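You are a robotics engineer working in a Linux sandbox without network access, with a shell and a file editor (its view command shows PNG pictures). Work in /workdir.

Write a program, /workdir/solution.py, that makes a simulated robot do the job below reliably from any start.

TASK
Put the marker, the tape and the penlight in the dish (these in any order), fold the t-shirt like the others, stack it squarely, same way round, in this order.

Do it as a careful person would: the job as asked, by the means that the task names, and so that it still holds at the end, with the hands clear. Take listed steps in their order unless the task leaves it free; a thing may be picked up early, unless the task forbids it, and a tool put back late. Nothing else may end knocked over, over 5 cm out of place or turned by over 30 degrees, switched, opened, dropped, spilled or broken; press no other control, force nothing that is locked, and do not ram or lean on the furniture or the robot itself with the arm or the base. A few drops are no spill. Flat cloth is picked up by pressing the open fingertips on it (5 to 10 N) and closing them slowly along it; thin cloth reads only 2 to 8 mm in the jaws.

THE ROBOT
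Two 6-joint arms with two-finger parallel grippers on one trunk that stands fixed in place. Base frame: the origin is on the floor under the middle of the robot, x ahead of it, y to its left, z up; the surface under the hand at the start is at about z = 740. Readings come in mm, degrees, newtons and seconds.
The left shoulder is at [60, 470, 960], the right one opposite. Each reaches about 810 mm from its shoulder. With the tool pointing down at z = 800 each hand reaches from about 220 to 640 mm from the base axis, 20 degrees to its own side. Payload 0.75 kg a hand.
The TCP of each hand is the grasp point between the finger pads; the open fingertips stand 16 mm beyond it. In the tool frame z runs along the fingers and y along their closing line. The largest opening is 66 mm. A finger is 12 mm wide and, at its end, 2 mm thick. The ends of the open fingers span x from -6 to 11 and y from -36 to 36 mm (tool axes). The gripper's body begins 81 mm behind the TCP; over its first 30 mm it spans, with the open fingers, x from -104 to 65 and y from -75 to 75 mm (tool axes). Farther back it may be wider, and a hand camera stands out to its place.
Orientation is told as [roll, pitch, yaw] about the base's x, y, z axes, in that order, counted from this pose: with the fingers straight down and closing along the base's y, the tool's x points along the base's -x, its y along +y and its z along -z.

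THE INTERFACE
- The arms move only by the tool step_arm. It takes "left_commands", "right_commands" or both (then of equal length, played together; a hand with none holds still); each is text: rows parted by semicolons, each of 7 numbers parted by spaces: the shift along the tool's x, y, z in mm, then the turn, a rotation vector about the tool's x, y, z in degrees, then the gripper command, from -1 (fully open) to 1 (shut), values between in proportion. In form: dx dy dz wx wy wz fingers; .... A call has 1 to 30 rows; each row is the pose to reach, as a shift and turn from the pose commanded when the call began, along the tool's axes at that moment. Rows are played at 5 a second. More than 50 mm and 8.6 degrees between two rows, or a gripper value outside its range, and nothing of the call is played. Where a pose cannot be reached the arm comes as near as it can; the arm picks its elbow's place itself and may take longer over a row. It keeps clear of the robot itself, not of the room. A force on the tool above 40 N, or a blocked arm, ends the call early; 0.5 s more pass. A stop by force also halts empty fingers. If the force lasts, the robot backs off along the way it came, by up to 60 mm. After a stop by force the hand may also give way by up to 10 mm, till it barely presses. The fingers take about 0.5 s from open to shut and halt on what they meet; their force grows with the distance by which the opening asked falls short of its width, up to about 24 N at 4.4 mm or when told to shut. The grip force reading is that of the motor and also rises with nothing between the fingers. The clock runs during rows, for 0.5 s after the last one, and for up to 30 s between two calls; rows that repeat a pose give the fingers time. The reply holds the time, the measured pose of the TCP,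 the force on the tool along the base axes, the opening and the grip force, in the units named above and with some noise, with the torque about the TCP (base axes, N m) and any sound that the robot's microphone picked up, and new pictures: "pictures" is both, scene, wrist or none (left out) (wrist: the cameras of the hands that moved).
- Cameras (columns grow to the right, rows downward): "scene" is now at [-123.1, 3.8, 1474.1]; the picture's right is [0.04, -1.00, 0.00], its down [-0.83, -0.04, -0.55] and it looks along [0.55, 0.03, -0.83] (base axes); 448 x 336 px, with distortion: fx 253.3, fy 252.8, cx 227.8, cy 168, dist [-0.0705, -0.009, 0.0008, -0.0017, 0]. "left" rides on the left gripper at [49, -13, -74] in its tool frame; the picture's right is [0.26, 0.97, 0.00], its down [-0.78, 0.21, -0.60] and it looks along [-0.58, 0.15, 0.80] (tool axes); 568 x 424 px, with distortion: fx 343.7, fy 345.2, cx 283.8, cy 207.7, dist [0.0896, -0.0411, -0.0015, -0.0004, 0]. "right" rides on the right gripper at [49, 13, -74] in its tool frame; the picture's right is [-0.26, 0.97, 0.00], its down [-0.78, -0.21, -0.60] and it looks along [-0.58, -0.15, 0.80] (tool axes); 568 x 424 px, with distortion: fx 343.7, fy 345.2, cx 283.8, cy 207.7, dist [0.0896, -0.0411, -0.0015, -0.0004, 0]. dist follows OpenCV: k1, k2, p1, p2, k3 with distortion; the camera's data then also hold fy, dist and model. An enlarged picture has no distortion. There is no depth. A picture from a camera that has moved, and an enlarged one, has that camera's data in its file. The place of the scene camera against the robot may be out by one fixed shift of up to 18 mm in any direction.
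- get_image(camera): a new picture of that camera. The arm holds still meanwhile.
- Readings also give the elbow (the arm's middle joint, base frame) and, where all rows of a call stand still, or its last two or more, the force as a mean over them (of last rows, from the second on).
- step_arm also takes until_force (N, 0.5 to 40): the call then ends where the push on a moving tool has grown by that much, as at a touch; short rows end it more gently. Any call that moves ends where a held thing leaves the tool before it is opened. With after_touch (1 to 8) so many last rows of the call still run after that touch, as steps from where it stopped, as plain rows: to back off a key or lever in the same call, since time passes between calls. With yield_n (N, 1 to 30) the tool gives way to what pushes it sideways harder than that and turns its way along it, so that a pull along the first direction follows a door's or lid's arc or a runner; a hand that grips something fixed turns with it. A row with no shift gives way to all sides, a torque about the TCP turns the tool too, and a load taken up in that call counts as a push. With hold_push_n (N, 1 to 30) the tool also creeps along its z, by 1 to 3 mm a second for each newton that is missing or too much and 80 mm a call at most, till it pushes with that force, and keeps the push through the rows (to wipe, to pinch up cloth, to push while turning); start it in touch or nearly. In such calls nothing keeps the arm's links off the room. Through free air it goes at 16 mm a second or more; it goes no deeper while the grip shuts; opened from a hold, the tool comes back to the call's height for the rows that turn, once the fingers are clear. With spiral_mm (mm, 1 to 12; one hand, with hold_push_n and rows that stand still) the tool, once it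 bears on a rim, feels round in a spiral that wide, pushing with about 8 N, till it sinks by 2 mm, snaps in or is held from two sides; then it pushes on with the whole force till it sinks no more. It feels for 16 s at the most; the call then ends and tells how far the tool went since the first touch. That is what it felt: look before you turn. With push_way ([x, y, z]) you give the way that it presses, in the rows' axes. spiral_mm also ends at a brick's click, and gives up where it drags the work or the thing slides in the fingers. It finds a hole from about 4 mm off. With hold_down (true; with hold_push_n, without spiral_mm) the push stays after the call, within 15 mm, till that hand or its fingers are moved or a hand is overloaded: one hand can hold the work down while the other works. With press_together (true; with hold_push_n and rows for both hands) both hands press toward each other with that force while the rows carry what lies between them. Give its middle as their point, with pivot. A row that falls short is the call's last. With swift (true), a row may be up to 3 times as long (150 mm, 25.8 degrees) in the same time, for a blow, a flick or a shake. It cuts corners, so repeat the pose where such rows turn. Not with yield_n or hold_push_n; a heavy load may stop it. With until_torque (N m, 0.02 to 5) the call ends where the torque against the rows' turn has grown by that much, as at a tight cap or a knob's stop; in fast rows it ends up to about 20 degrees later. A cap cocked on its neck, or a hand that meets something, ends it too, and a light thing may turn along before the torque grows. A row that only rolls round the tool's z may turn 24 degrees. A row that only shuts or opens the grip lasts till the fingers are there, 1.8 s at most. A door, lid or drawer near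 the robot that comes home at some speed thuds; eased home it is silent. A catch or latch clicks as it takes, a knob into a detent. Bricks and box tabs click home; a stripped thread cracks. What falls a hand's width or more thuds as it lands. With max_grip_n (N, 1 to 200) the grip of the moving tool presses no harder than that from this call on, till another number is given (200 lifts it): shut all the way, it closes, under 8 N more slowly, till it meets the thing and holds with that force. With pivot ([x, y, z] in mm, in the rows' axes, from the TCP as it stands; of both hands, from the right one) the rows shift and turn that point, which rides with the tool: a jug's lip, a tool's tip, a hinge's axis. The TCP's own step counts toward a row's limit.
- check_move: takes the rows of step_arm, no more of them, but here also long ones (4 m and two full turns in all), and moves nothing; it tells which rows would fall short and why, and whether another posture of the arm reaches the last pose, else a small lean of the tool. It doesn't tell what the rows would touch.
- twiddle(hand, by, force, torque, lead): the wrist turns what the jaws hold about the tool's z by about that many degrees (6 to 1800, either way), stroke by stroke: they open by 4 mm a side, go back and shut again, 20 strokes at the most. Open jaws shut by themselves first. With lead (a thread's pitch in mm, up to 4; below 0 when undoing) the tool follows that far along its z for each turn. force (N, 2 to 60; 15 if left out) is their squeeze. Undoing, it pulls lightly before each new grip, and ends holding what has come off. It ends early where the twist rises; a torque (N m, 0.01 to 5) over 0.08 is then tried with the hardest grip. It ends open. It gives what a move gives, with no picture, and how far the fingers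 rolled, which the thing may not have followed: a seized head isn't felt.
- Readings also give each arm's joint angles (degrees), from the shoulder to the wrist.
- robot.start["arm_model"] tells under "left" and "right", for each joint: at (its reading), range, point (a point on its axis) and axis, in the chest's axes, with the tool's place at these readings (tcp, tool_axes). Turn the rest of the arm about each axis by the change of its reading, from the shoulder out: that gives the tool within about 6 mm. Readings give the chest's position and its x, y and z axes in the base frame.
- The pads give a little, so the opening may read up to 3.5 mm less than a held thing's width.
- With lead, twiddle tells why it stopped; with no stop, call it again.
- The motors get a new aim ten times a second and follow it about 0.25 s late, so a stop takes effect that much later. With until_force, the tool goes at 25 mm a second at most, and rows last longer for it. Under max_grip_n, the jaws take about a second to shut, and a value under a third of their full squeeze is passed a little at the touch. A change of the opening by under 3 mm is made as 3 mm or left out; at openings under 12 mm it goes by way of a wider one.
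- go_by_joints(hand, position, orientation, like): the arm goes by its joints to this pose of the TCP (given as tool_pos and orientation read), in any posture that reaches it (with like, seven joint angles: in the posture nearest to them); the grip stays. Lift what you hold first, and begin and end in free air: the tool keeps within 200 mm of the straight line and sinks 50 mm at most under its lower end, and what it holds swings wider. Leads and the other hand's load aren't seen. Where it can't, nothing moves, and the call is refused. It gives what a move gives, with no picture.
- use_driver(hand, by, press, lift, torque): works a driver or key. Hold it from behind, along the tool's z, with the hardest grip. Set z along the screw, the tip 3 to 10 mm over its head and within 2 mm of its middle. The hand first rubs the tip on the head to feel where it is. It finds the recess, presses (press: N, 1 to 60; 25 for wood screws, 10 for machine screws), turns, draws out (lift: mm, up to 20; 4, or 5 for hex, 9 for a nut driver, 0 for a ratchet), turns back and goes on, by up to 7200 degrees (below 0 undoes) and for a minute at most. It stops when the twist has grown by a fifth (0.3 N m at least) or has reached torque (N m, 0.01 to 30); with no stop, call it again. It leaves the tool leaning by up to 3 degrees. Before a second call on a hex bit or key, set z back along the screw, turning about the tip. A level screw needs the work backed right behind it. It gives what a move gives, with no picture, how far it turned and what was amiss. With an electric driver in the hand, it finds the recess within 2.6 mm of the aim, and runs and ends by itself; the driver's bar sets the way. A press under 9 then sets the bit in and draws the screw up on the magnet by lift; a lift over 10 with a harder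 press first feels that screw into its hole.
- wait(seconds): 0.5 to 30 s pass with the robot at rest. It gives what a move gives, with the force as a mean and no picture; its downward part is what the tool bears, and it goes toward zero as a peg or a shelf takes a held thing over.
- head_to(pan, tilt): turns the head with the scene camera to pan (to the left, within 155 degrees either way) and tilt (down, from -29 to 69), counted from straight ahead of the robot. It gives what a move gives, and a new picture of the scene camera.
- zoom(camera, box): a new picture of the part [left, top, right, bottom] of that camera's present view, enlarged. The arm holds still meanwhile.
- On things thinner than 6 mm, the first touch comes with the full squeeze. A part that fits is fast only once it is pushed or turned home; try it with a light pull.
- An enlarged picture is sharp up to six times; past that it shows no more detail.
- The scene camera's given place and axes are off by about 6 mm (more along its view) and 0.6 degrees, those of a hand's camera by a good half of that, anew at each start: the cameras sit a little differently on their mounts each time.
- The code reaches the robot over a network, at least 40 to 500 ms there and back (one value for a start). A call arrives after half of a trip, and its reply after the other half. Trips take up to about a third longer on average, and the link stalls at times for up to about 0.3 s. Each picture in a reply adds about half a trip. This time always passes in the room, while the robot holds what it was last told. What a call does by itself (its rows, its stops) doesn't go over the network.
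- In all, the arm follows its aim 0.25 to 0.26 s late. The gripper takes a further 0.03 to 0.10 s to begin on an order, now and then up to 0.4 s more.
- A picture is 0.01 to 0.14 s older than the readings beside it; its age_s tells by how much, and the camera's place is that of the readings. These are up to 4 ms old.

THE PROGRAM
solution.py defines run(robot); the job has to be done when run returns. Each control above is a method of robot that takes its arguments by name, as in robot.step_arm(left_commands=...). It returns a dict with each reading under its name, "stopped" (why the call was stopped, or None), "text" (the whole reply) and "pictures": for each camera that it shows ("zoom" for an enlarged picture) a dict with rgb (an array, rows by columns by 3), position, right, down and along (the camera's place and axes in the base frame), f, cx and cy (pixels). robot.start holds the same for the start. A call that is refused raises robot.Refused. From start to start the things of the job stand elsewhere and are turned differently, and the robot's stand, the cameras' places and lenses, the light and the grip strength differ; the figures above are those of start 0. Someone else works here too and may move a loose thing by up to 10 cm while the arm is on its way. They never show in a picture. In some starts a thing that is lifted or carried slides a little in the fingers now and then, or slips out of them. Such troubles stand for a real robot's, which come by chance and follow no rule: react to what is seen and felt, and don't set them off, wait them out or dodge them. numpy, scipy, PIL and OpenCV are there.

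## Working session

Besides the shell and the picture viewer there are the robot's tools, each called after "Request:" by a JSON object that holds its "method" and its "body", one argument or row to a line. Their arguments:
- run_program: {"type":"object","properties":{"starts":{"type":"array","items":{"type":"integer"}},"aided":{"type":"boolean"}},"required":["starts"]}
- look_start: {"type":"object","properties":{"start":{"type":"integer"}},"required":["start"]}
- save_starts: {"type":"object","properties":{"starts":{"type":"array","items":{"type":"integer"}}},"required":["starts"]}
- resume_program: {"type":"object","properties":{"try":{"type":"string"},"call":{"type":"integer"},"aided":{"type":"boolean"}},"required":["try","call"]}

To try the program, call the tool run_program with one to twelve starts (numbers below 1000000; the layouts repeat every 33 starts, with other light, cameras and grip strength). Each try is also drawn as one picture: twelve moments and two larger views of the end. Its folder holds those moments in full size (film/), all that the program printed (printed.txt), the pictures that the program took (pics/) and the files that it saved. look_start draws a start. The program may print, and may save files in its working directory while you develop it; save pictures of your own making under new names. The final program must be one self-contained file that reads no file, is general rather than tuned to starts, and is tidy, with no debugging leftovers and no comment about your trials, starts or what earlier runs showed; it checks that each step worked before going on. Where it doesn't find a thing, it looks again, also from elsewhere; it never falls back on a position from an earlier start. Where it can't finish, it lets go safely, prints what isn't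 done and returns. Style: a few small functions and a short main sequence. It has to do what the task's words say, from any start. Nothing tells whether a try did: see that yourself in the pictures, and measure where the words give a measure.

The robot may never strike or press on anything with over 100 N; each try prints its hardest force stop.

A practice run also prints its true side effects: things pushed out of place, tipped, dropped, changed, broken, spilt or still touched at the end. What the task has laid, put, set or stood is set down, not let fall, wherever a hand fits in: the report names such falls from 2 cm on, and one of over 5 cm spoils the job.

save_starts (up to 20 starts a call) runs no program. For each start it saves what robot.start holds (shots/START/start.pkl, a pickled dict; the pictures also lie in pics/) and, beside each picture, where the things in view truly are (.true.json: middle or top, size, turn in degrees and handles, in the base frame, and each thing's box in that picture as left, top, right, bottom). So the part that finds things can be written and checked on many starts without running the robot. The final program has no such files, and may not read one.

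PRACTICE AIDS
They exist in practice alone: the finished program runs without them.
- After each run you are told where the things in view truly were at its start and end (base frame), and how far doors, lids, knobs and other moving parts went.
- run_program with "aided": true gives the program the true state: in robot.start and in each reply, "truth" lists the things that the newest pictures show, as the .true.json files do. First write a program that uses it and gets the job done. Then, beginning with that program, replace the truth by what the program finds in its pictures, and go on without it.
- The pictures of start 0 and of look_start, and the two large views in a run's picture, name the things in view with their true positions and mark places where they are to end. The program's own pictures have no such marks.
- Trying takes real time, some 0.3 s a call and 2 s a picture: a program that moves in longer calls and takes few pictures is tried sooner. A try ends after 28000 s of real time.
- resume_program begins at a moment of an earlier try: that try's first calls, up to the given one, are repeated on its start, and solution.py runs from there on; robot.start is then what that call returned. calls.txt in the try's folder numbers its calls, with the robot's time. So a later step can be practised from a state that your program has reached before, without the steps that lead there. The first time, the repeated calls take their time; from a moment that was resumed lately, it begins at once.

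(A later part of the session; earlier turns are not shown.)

View /workdir/dev/out/b.png

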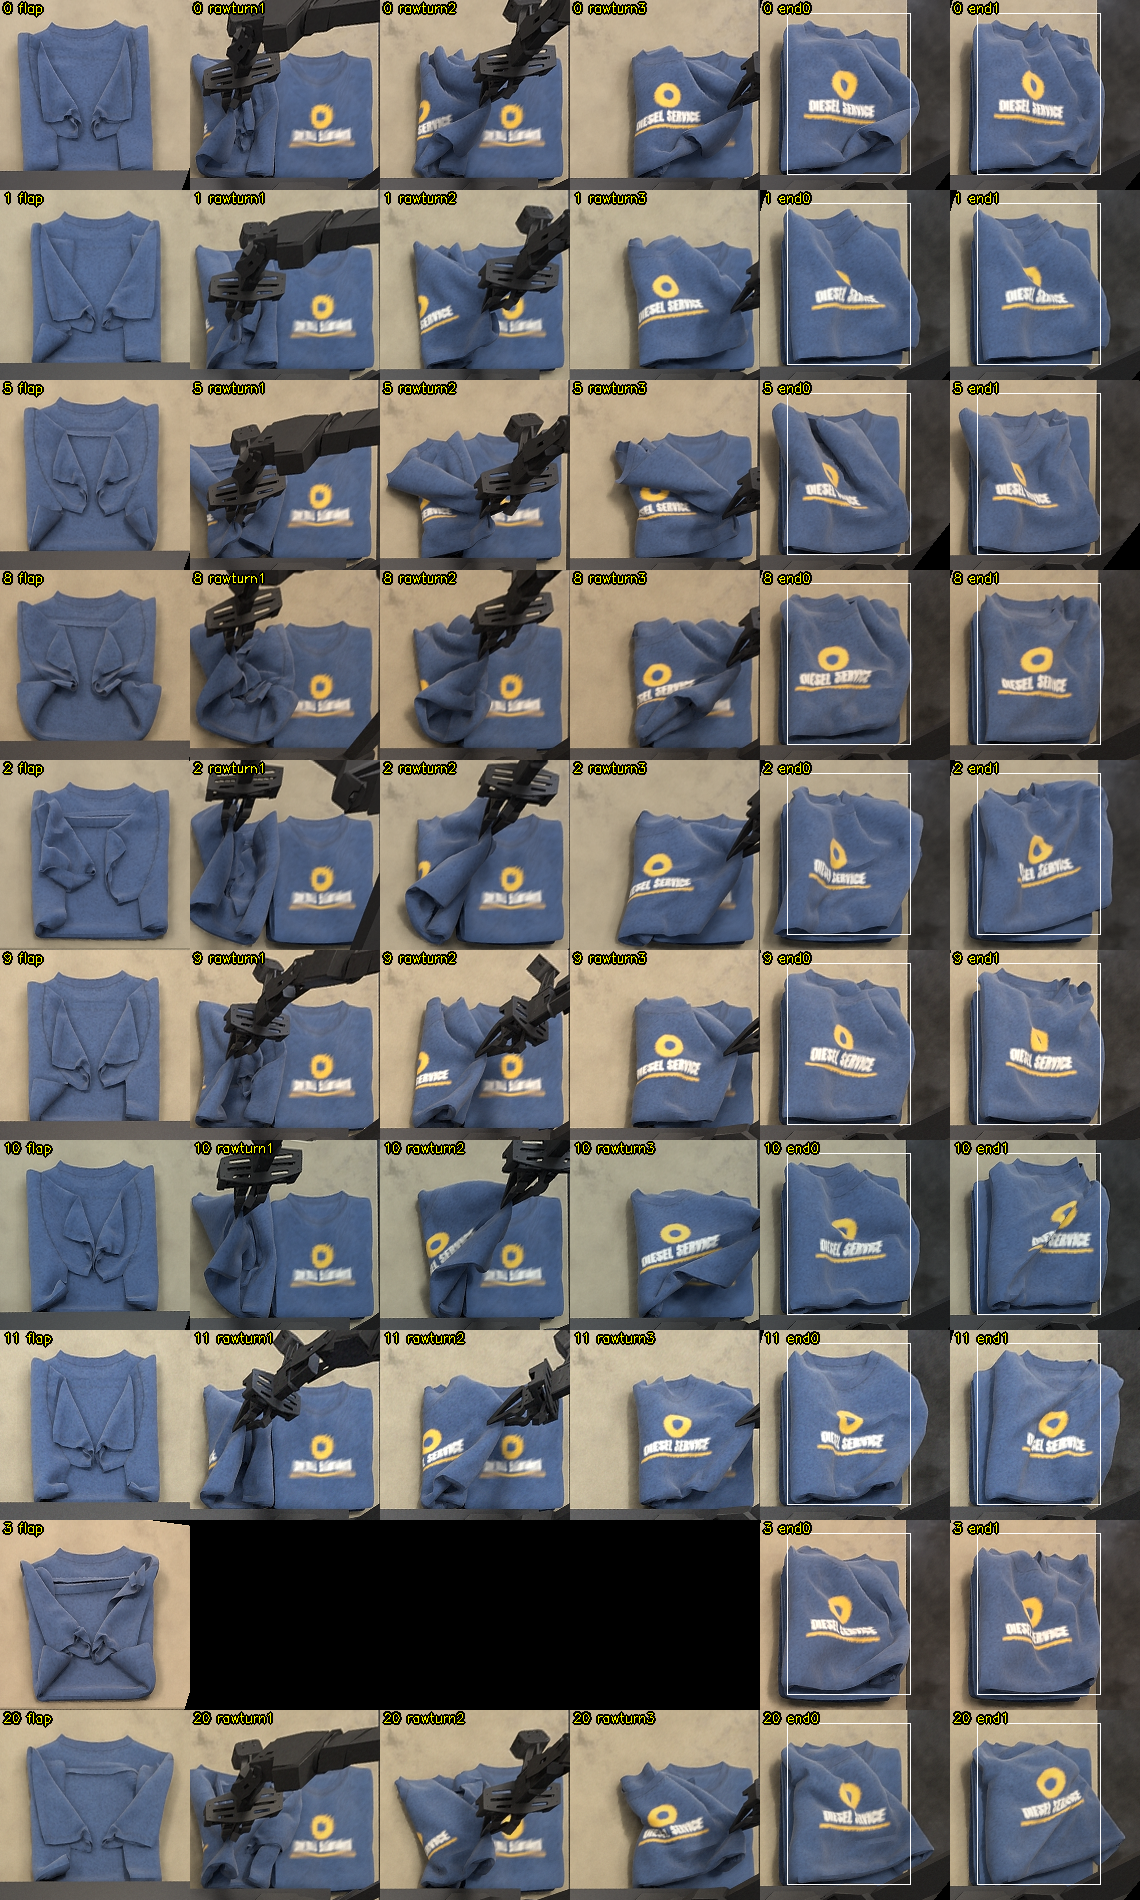

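```bash
cd /workdir; ls runs | tail -15; cat runs/017_start7/log.txt | cut -c1-220 | head -120
```

```text
016_start7
016_start8
016_start9
017_start0
017_start1
017_start10
017_start11
017_start12
017_start2
017_start20
017_start3
017_start5
017_start7
017_start8
017_start9
[  18] calib [10.3  5.1  2.4  0.1 -0.3  0.1] [[1.0, 0.0], [-1.0, -1.0], [-0.0, -1.0], [0.0, -0.0], [-2.0, -3.0], [1.0, 2.0], [0.0, 1.0], [0.0, 1.0]]
[  28] STOP 27.2 stopped in row 13 (right hand): the force on the tool changed by as much as was asked; the commanded pose now lies on the row's line, as far along as the tool got 17 [] {'right': (array([ 376., -535.,  7
[  28] pile top 776.1766716019256
[  32] pile [ 560. -536.] -0.1 [353. 279. 776.]
[  57] dish [295. 447.] 5 445.8056710870407 [292.0, 442.0, 755.0]
[  62] pick right tape [ 453. -320.] 98 (array([ 451., -320.]), 98, 26) {'centre': [453.0, -322.0, 753.0], 'yaw': -82.0}
[  67]  down [-2.3 -0.3] [2.1 1.  2. ]
[  72]  lifted True 51.2
[ 102]  set [419.   0.] 198 [3.3 3.4 6.8] 51.2
[ 140] pick left tape [435.   3.] 102 (array([431.,   3.]), 102, 26) {'centre': [425.0, 0.0, 756.0], 'yaw': -168.0}
[ 149]  down [-2.7 -0.6] [1.9 0.2 2.5]
[ 163]  lifted True 53.3
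[ 176]  set [349. 454.] 4 [-1.  -0.2  2.7] 53.3
[ 188] pick left penlight [488. 434.] 97 (array([487., 434.]), 97, 19) {'centre': [487.0, 429.0, 749.0], 'yaw': 98.0}
[ 195]  down [-3.2 -0.4] [ 1.8 -0.9  4.6]
[ 199]  lifted True 29.2
[ 211]  set [263. 485.] 4 [ 5.6 -6.1  2. ] 29.2
[ 221] pick right marker [ 273. -333.] 179 (array([ 273., -334.]), 179, 20) {'centre': [269.0, -334.0, 751.0], 'yaw': -2.0}
[ 228]  down [0.1 3.3] [-0.8  0.7  1.3]
[ 231]  lifted True 16.6
[ 248]  set [419.   0.] 108 [-0.6  3.3  1.6] 16.6
[ 303] pick left marker [427.  -6.] 100 (array([424.,  -6.]), 100, 20) {'centre': [425.0, -8.0, 754.0], 'yaw': 100.0}
[ 327]  down [1.5 0.3] [-2.4 -0.1 -2.6]
[ 360]  lifted True 16.4
[ 427]  set [294. 411.] 3 [-1.3  2.6 -0.4] 16.6
[ 441] items done 197.5 [[-35, -4, 0, 91, 1, 93, -35], [-35, -5, 0, 91, 0, 94, -35]]
[ 442] init {'own': [[283, 83, 752], [167, 363, 700], [588, 477, 745], [310, 27, 747]], 'nec': [609.0, 140.0, 756.0], 'top': 804.0, 'cor': [[573, 498, 742], [167, 363, 700], [285, 33, 742], [651, 170, 742]]} [[382, -536,
[ 442]  shirt [617. 144.] -31.0 369 28
[ 447] STOP 202.8 None 21 ['right hand out of reach, approached as far as the arm can: row 17 (row 17: joint 2 at its end (1 is at the shoulder); short by 24.0 mm and 1.0 degrees)'] {'right': (array([242.,  92., 864.]), 
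[ 449] STOP 204.0 None 5 ['right hand out of reach, approached as far as the arm can: row 1 (row 1: joint 2 at its end (1 is at the shoulder); short by 33.0 mm and 1.0 degrees)'] {'right': (array([242., 101., 857.]), arr
[ 451] STOP 205.1 None 5 ['right hand out of reach, approached as far as the arm can: row 1 (row 1: joint 2 at its end (1 is at the shoulder); short by 37.0 mm and 1.0 degrees)'] {'right': (array([243., 102., 858.]), arr
[ 452] STOP 206.2 None 5 ['right hand out of reach, approached as far as the arm can: row 1 (row 1: joint 2 at its end (1 is at the shoulder); short by 33.0 mm and 1.0 degrees)'] {'right': (array([242., 102., 858.]), arr
[ 454] STOP 207.4 None 5 ['right hand out of reach, approached as far as the arm can: row 1 (row 1: joint 2 at its end (1 is at the shoulder); short by 34.0 mm and 1.0 degrees)'] {'right': (array([242., 102., 858.]), arr
[ 455] STOP 208.4 None 5 ['right hand out of reach, approached as far as the arm can: row 1 (row 1: joint 2 at its end (1 is at the shoulder); short by 36.0 mm and 1.0 degrees)'] {'right': (array([242., 102., 858.]), arr
[ 456] STOP 209.5 None 5 ['right hand out of reach, approached as far as the arm can: row 1 (row 1: joint 2 at its end (1 is at the shoulder); short by 34.0 mm and 1.0 degrees)'] {'right': (array([242., 103., 858.]), arr
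[ 458] STOP 210.7 None 5 ['right hand out of reach, approached as far as the arm can: row 1 (row 1: joint 2 at its end (1 is at the shoulder); short by 35.0 mm and 1.0 degrees)'] {'right': (array([242., 103., 856.]), arr
[ 459] STOP 211.8 None 12 ['right hand out of reach, approached as far as the arm can: row 1 (row 1: joint 2 at its end (1 is at the shoulder); short by 11.0 mm and 0.0 degrees)'] {'right': (array([243.,  79., 851.]), ar
[ 461] STOP 213.3 None 11 ['right hand out of reach, approached as far as the arm can: row 1 (row 1: joint 2 at its end (1 is at the shoulder); short by 12.0 mm and 0.0 degrees)'] {'right': (array([242.,  89., 843.]), ar
[ 462] STOP 214.4 None 12 ['right hand out of reach, approached as far as the arm can: row 1 (row 1: joint 2 at its end (1 is at the shoulder); short by 10.0 mm and 0.0 degrees)'] {'right': (array([243.,  81., 848.]), ar
[ 464] STOP 215.5 None 12 ['right hand out of reach, approached as far as the arm can: row 1 (row 1: joint 2 at its end (1 is at the shoulder); short by 12.0 mm and 0.0 degrees)'] {'right': (array([242.,  81., 848.]), ar
[ 465] STOP 216.8 None 11 ['right hand out of reach, approached as far as the arm can: row 1 (row 1: joint 2 at its end (1 is at the shoulder); short by 11.0 mm and 0.0 degrees)'] {'right': (array([242.,  90., 841.]), ar
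[ 467] STOP 218.0 None 12 ['right hand out of reach, approached as far as the arm can: row 1 (row 1: the arm is stretched; short by 11.0 mm and 0.0 degrees)'] {'right': (array([242.,  81., 848.]), array([ 0., -9.,  6.]))
[ 468] STOP 219.1 None 11 ['right hand out of reach, approached as far as the arm can: row 1 (row 1: joint 2 at its end (1 is at the shoulder); short by 10.0 mm and 0.0 degrees)'] {'right': (array([242.,  90., 841.]), ar
[ 469] STOP 220.2 None 12 ['right hand out of reach, approached as far as the arm can: row 1 (row 1: the arm is stretched; short by 11.0 mm and 0.0 degrees)'] {'right': (array([242.,  82., 847.]), array([ -1., -10.,  -4.
[ 471] STOP 221.4 None 12 ['right hand out of reach, approached as far as the arm can: row 1 (row 1: the arm is stretched; short by 12.0 mm and 0.0 degrees)'] {'right': (array([241.,  92., 838.]), array([ -1., -19.,   6.
[ 472] STOP 222.6 None 13 ['right hand out of reach, approached as far as the arm can: row 1 (row 1: joint 2 at its end (1 is at the shoulder); short by 10.0 mm and 0.0 degrees)'] {'right': (array([240.,  82., 839.]), ar
[ 473] STOP 223.7 None 13 ['right hand out of reach, approached as far as the arm can: row 1 (row 1: the arm is stretched; short by 11.0 mm and 0.0 degrees)'] {'right': (array([241.,  84., 845.]), array([ 1., -8., 13.]))
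[ 475] STOP 224.8 None 14 ['right hand out of reach, approached as far as the arm can: row 1 (row 1: the arm is stretched; short by 7.0 mm and 0.0 degrees)'] {'right': (array([241.,  81., 850.]), array([-2., -6., -5.]))}
[ 476] STOP 225.9 None 13 ['right hand out of reach, approached as far as the arm can: row 1 (row 1: joint 2 at its end (1 is at the shoulder); short by 6.0 mm and 0.0 degrees)'] {'right': (array([240.,  87., 842.]), arr
[ 478] STOP 227.1 None 13 ['right hand out of reach, approached as far as the arm can: row 1 (row 1: joint 2 at its end (1 is at the shoulder); short by 11.0 mm and 1.0 degrees)'] {'right': (array([239.,  85., 844.]), ar
[ 479] STOP 228.3 None 13 ['right hand out of reach, approached as far as the arm can: row 1 (row 1: joint 2 at its end (1 is at the shoulder); short by 9.0 mm and 1.0 degrees)'] {'right': (array([240.,  86., 845.]), arr
[ 481] STOP 229.5 None 12 ['right hand out of reach, approached as far as the arm can: row 1 (row 1: joint 2 at its end (1 is at the shoulder); short by 11.0 mm and 1.0 degrees)'] {'right': (array([240.,  92., 834.]), ar
[ 481]  press {'right': ([7.1, -98.9, 115.5], 10.4)}
[ 482] STOP 230.5 None 6 ['right hand out of reach, approached as far as the arm can: row 1 (row 1: joint 2 at its end (1 is at the shoulder); short by 10.0 mm and 0.0 degrees)'] {'right': (array([252.,  82., 859.]), arr
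[ 483] STOP 231.7 None 6 ['right hand out of reach, approached as far as the arm can: row 1 (row 1: joint 2 at its end (1 is at the shoulder); short by 9.0 mm and 0.0 degrees)'] {'right': (array([253.,  82., 858.]), arra
[ 484] STOP 232.8 None 6 ['right hand out of reach, approached as far as the arm can: row 1 (row 1: joint 2 at its end (1 is at the shoulder); short by 8.0 mm and 0.0 degrees)'] {'right': (array([254.,  81., 854.]), arra
[ 486] STOP 234.0 None 6 ['right hand out of reach, approached as far as the arm can: row 1 (row 1: joint 2 at its end (1 is at the shoulder); short by 7.0 mm and 0.0 degrees)'] {'right': (array([256.,  79., 851.]), arra
[ 487] STOP 235.1 None 6 ['right hand out of reach, approached as far as the arm can: row 1 (row 1: joint 2 at its end (1 is at the shoulder); short by 12.0 mm and 1.0 degrees)'] {'right': (array([257.,  78., 847.]), arr
[ 488] STOP 236.2 None 7 ['right hand out of reach, approached as far as the arm can: row 1 (row 1: the arm is stretched; short by 7.0 mm and 0.0 degrees)'] {'right': (array([255.,  77., 841.]), array([-4., -3., -9.]))}
[ 490] STOP 237.3 None 6 ['right hand out of reach, approached as far as the arm can: row 1 (row 1: the arm is stretched; short by 7.0 mm and 0.0 degrees)'] {'right': (array([260.,  79., 850.]), array([ -8.,  -7., -19.])
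[ 491] STOP 238.4 None 7 ['right hand out of reach, approached as far as the arm can: row 1 (row 1: the arm is stretched; short by 7.0 mm and 0.0 degrees)'] {'right': (array([257.,  76., 841.]), array([-4., -3., -9.]))}
[ 493] STOP 239.4 None 2 ['right hand out of reach, approached as far as the arm can: row 1 (row 1: the arm is stretched; short by 22.0 mm and 0.0 degrees)'] {'right': (array([257.,  76., 876.]), array([ -5.,  -6., -34.]
[ 494] STOP 240.6 None 2 ['right hand out of reach, approached as far as the arm can: row 1 (row 1: the arm is stretched; short by 25.0 mm and 0.0 degrees)'] {'right': (array([255.,  72., 876.]), array([ -1.,  -3., -20.]
[ 496] STOP 241.6 None 2 ['right hand out of reach, approached as far as the arm can: row 1 (row 1: the arm is stretched; short by 24.0 mm and 0.0 degrees)'] {'right': (array([256.,  73., 883.]), array([ -1.,  -4., -24.]
[ 497] STOP 242.7 None 2 ['right hand out of reach, approached as far as the arm can: row 1 (row 1: the arm is stretched; short by 21.0 mm and 0.0 degrees)'] {'right': (array([256.,  72., 885.]), array([ -2.,  -3., -21.]
[ 498] STOP 243.8 None 1 ['right hand out of reach, approached as far as the arm can: row 1 (row 1: the arm is stretched; short by 46.0 mm and 0.0 degrees)'] {'right': (array([257.,  76., 911.]), array([ -3.,  -7., -44.]
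[ 505] freed {'own': [[283, 83, 752], [167, 363, 700], [588, 477, 745], [310, 27, 747]], 'nec': [609.0, 140.0, 756.0], 'top': 804.0, 'cor': [[573, 498, 742], [167, 363, 700], [285, 33, 742], [651, 170, 742]]} [[382, -536
[ 505]  hem 28 {'left': array([518., 464., 740.]), 'right': array([221., 187., 740.])} [[17, 1, 0, 104, 0, 74, -72], [16, 1, 0, 104, 1, 73, -73]]
[ 508] STOP 252.0 None 15 ['right hand out of reach, approached as far as the arm can: row 11 (row 11: the arm is stretched; short by 15.0 mm and 0.0 degrees)'] {'left': (array([500., 448., 858.]), array([-3., -2., -1.])
[ 510] STOP 253.2 None 5 ['right hand out of reach, approached as far as the arm can: row 1 (row 1: the arm is stretched; short by 32.0 mm and 0.0 degrees)'] {'left': (array([504., 452., 854.]), array([-3., -2., -2.])), 
[ 511] STOP 254.3 None 5 ['right hand out of reach, approached as far as the arm can: row 1 (row 1: the arm is stretched; short by 32.0 mm and 1.0 degrees)'] {'left': (array([507., 454., 852.]), array([-3., -2., -1.])), 
[ 512] STOP 255.4 None 5 ['right hand out of reach, approached as far as the arm can: row 1 (row 1: the arm is stretched; short by 31.0 mm and 0.0 degrees)'] {'left': (array([508., 455., 850.]), array([-3., -1., -1.])), 
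[ 513] STOP 256.5 None 5 ['right hand out of reach, approached as far as the arm can: row 1 (row 1: the arm is stretched; short by 31.0 mm and 0.0 degrees)'] {'left': (array([508., 456., 850.]), array([-3., -2., -2.])), 
[ 515] STOP 257.7 None 5 ['right hand out of reach, approached as far as the arm can: row 1 (row 1: the arm is stretched; short by 30.0 mm and 1.0 degrees)'] {'left': (array([509., 456., 850.]), array([-3., -2., -1.])), 
[ 516] STOP 258.8 None 5 ['right hand out of reach, approached as far as the arm can: row 1 (row 1: joint 2 at its end (1 is at the shoulder); short by 29.0 mm and 0.0 degrees)'] {'left': (array([509., 456., 849.]), arra
[ 517] STOP 260.0 None 5 ['right hand out of reach, approached as far as the arm can: row 1 (row 1: the arm is stretched; short by 30.0 mm and 0.0 degrees)'] {'left': (array([509., 456., 849.]), array([-2., -1., -1.])), 
[ 518] STOP 261.2 None 11 ['right hand out of reach, approached as far as the arm can: row 1 (row 1: the arm is stretched; short by 11.0 mm and 0.0 degrees)'] {'left': (array([510., 457., 841.]), array([-1., -1.,  2.])),
[ 520] STOP 262.4 None 10 ['right hand out of reach, approached as far as the arm can: row 1 (row 1: joint 2 at its end (1 is at the shoulder); short by 11.0 mm and 0.0 degrees)'] {'left': (array([511., 458., 833.]), arr
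[ 521] STOP 263.5 None 11 ['right hand out of reach, approached as far as the arm can: row 1 (row 1: the arm is stretched; short by 8.0 mm and 0.0 degrees)'] {'left': (array([511., 458., 831.]), array([-0.,  0.,  1.])), 
[ 523] STOP 264.6 None 10 ['right hand out of reach, approached as far as the arm can: row 1 (row 1: the arm is stretched; short by 11.0 mm and 0.0 degrees)'] {'left': (array([512., 459., 828.]), array([0., 0., 2.])), 'r
[ 524] STOP 265.7 None 11 ['right hand out of reach, approached as far as the arm can: row 1 (row 1: the arm is stretched; short by 9.0 mm and 0.0 degrees)'] {'left': (array([512., 459., 827.]), array([1., 0., 1.])), 'ri
[ 526] STOP 266.8 None 10 ['right hand out of reach, approached as far as the arm can: row 1 (row 1: the arm is stretched; short by 8.0 mm and 0.0 degrees)'] {'left': (array([512., 459., 826.]), array([1., 0., 2.])), 'ri
[ 528] STOP 267.9 None 11 ['right hand out of reach, approached as far as the arm can: row 1 (row 1: the arm is stretched; short by 10.0 mm and 0.0 degrees)'] {'left': (array([512., 459., 826.]), array([0., 0., 2.])), 'r
[ 529] STOP 269.1 None 10 ['right hand out of reach, approached as far as the arm can: row 1 (row 1: the arm is stretched; short by 8.0 mm and 0.0 degrees)'] {'left': (array([512., 459., 826.]), array([0., 0., 1.])), 'ri
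[ 531] STOP 270.3 None 12 ['right hand out of reach, approached as far as the arm can: row 1 (row 1: joint 2 at its end (1 is at the shoulder); short by 7.0 mm and 0.0 degrees)'] {'left': (array([513., 459., 817.]), arra
[ 533] STOP 271.4 None 11 ['right hand out of reach, approached as far as the arm can: row 1 (row 1: joint 2 at its end (1 is at the shoulder); short by 11.0 mm and 0.0 degrees)'] {'left': (array([513., 460., 809.]), arr
[ 534] STOP 272.5 None 12 ['right hand out of reach, approached as far as the arm can: row 1 (row 1: joint 2 at its end (1 is at the shoulder); short by 9.0 mm and 0.0 degrees)'] {'left': (array([513., 460., 807.]), arra
[ 536] STOP 273.6 None 11 ['right hand out of reach, approached as far as the arm can: row 1 (row 1: joint 2 at its end (1 is at the shoulder); short by 9.0 mm and 0.0 degrees)'] {'left': (array([514., 460., 804.]), arra
[ 537] STOP 274.8 None 12 ['right hand out of reach, approached as far as the arm can: row 1 (row 1: joint 2 at its end (1 is at the shoulder); short by 8.0 mm and 0.0 degrees)'] {'left': (array([514., 460., 803.]), arra
[ 539] STOP 275.9 None 11 ['right hand out of reach, approached as far as the arm can: row 1 (row 1: joint 2 at its end (1 is at the shoulder); short by 7.0 mm and 0.0 degrees)'] {'left': (array([514., 460., 802.]), arra
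[ 540] STOP 277.0 None 11 ['right hand out of reach, approached as far as the arm can: row 1 (row 1: joint 2 at its end (1 is at the shoulder); short by 11.0 mm and 0.0 degrees)'] {'left': (array([514., 460., 802.]), arr
[ 542] STOP 278.1 None 10 ['right hand out of reach, approached as far as the arm can: row 1 (row 1: joint 2 at its end (1 is at the shoulder); short by 11.0 mm and 0.0 degrees)'] {'left': (array([514., 460., 801.]), arr
[ 542]  press {'left': ([-2.8, -5.1, 65.0], 3.2), 'right': ([16.2, -80.8, 98.7], 3.6)}
[ 543]  pinch {'left': 0.0, 'right': 0.0} t 279.6
[ 552] freed {'own': [[283, 83, 752], [167, 363, 700], [588, 477, 745], [310, 27, 747]], 'nec': [609.0, 140.0, 756.0], 'top': 804.0, 'cor': [[573, 498, 742], [167, 363, 700], [285, 33, 742], [651, 170, 742]]} [[382, -536
[ 552]  hem 30 {'left': array([519., 466., 740.]), 'right': array([222., 189., 740.])} [[17, 3, 0, 103, 0, 73, -72], [18, 2, 0, 105, 1, 73, -71]]
[ 556] STOP 289.9 None 15 ['right hand out of reach, approached as far as the arm can: row 11 (row 11: joint 2 at its end (1 is at the shoulder); short by 17.0 mm and 0.0 degrees)'] {'left': (array([501., 449., 858.]), a
[ 557] STOP 291.0 None 5 ['right hand out of reach, approached as far as the arm can: row 1 (row 1: joint 2 at its end (1 is at the shoulder); short by 29.0 mm and 0.0 degrees)'] {'left': (array([505., 453., 854.]), arra
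[ 558] STOP 292.2 None 5 ['right hand out of reach, approached as far as the arm can: row 1 (row 1: joint 2 at its end (1 is at the shoulder); short by 29.0 mm and 0.0 degrees)'] {'left': (array([507., 455., 852.]), arra
[ 559] STOP 293.2 None 5 ['right hand out of reach, approached as far as the arm can: row 1 (row 1: joint 2 at its end (1 is at the shoulder); short by 30.0 mm and 0.0 degrees)'] {'left': (array([509., 456., 850.]), arra
[ 561] STOP 294.4 None 5 ['right hand out of reach, approached as far as the arm can: row 1 (row 1: joint 2 at its end (1 is at the shoulder); short by 27.0 mm and 0.0 degrees)'] {'left': (array([509., 457., 850.]), arra
[ 562] STOP 295.5 None 5 ['right hand out of reach, approached as far as the arm can: row 1 (row 1: joint 2 at its end (1 is at the shoulder); short by 30.0 mm and 0.0 degrees)'] {'left': (array([509., 457., 850.]), arra
[ 563] STOP 296.7 None 5 ['right hand out of reach, approached as far as the arm can: row 1 (row 1: joint 2 at its end (1 is at the shoulder); short by 29.0 mm and 0.0 degrees)'] {'left': (array([510., 457., 849.]), arra
[ 565] STOP 297.8 None 5 ['right hand out of reach, approached as far as the arm can: row 1 (row 1: joint 2 at its end (1 is at the shoulder); short by 29.0 mm and 0.0 degrees)'] {'left': (array([510., 457., 849.]), arra
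[ 566] STOP 298.9 None 11 ['right hand out of reach, approached as far as the arm can: row 1 (row 1: joint 2 at its end (1 is at the shoulder); short by 13.0 mm and 0.0 degrees)'] {'left': (array([511., 458., 841.]), arr
[ 568] STOP 300.1 None 10 ['right hand out of reach, approached as far as the arm can: row 1 (row 1: joint 2 at its end (1 is at the shoulder); short by 13.0 mm and 0.0 degrees)'] {'left': (array([512., 459., 833.]), arr
[ 569] STOP 301.2 None 11 ['right hand out of reach, approached as far as the arm can: row 1 (row 1: joint 2 at its end (1 is at the shoulder); short by 9.0 mm and 0.0 degrees)'] {'left': (array([512., 459., 831.]), arra
[ 570] STOP 302.3 None 10 ['right hand out of reach, approached as far as the arm can: row 1 (row 1: joint 2 at its end (1 is at the shoulder); short by 11.0 mm and 0.0 degrees)'] {'left': (array([513., 460., 828.]), arr
[ 572] STOP 303.4 None 11 ['right hand out of reach, approached as far as the arm can: row 1 (row 1: joint 2 at its end (1 is at the shoulder); short by 9.0 mm and 0.0 degrees)'] {'left': (array([513., 460., 827.]), arra
[ 573] STOP 304.5 None 10 ['right hand out of reach, approached as far as the arm can: row 1 (row 1: joint 2 at its end (1 is at the shoulder); short by 8.0 mm and 0.0 degrees)'] {'left': (array([513., 460., 826.]), arra
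[ 574] STOP 305.6 None 11 ['right hand out of reach, approached as far as the arm can: row 1 (row 1: joint 2 at its end (1 is at the shoulder); short by 10.0 mm and 0.0 degrees)'] {'left': (array([513., 460., 826.]), arr
[ 575] STOP 306.8 None 10 ['right hand out of reach, approached as far as the arm can: row 1 (row 1: joint 2 at its end (1 is at the shoulder); short by 9.0 mm and 0.0 degrees)'] {'left': (array([513., 460., 825.]), arra
[ 577] STOP 307.9 None 11 ['right hand out of reach, approached as far as the arm can: row 1 (row 1: joint 2 at its end (1 is at the shoulder); short by 13.0 mm and 0.0 degrees)'] {'left': (array([513., 461., 816.]), arr
[ 578] STOP 309.0 None 11 ['right hand out of reach, approached as far as the arm can: row 1 (row 1: joint 2 at its end (1 is at the shoulder); short by 11.0 mm and 0.0 degrees)'] {'left': (array([514., 461., 812.]), arr
[ 580] STOP 310.2 None 11 ['right hand out of reach, approached as far as the arm can: row 1 (row 1: joint 2 at its end (1 is at the shoulder); short by 13.0 mm and 0.0 degrees)'] {'left': (array([514., 461., 810.]), arr
[ 581] STOP 311.2 None 11 ['right hand out of reach, approached as far as the arm can: row 1 (row 1: joint 2 at its end (1 is at the shoulder); short by 10.0 mm and 0.0 degrees)'] {'left': (array([514., 461., 809.]), arr
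[ 582] STOP 312.4 None 10 ['right hand out of reach, approached as far as the arm can: row 1 (row 1: joint 2 at its end (1 is at the shoulder); short by 11.0 mm and 0.0 degrees)'] {'left': (array([514., 461., 808.]), arr
[ 585] STOP 313.6 None 11 ['right hand out of reach, approached as far as the arm can: row 1 (row 1: joint 2 at its end (1 is at the shoulder); short by 9.0 mm and 0.0 degrees)'] {'left': (array([514., 462., 805.]), arra
[ 586] STOP 314.7 None 10 ['right hand out of reach, approached as far as the arm can: row 1 (row 1: joint 2 at its end (1 is at the shoulder); short by 11.0 mm and 0.0 degrees)'] {'left': (array([514., 462., 802.]), arr
[ 588] STOP 315.8 None 11 ['right hand out of reach, approached as far as the arm can: row 1 (row 1: joint 2 at its end (1 is at the shoulder); short by 9.0 mm and 1.0 degrees)'] {'left': (array([514., 462., 801.]), arra
```

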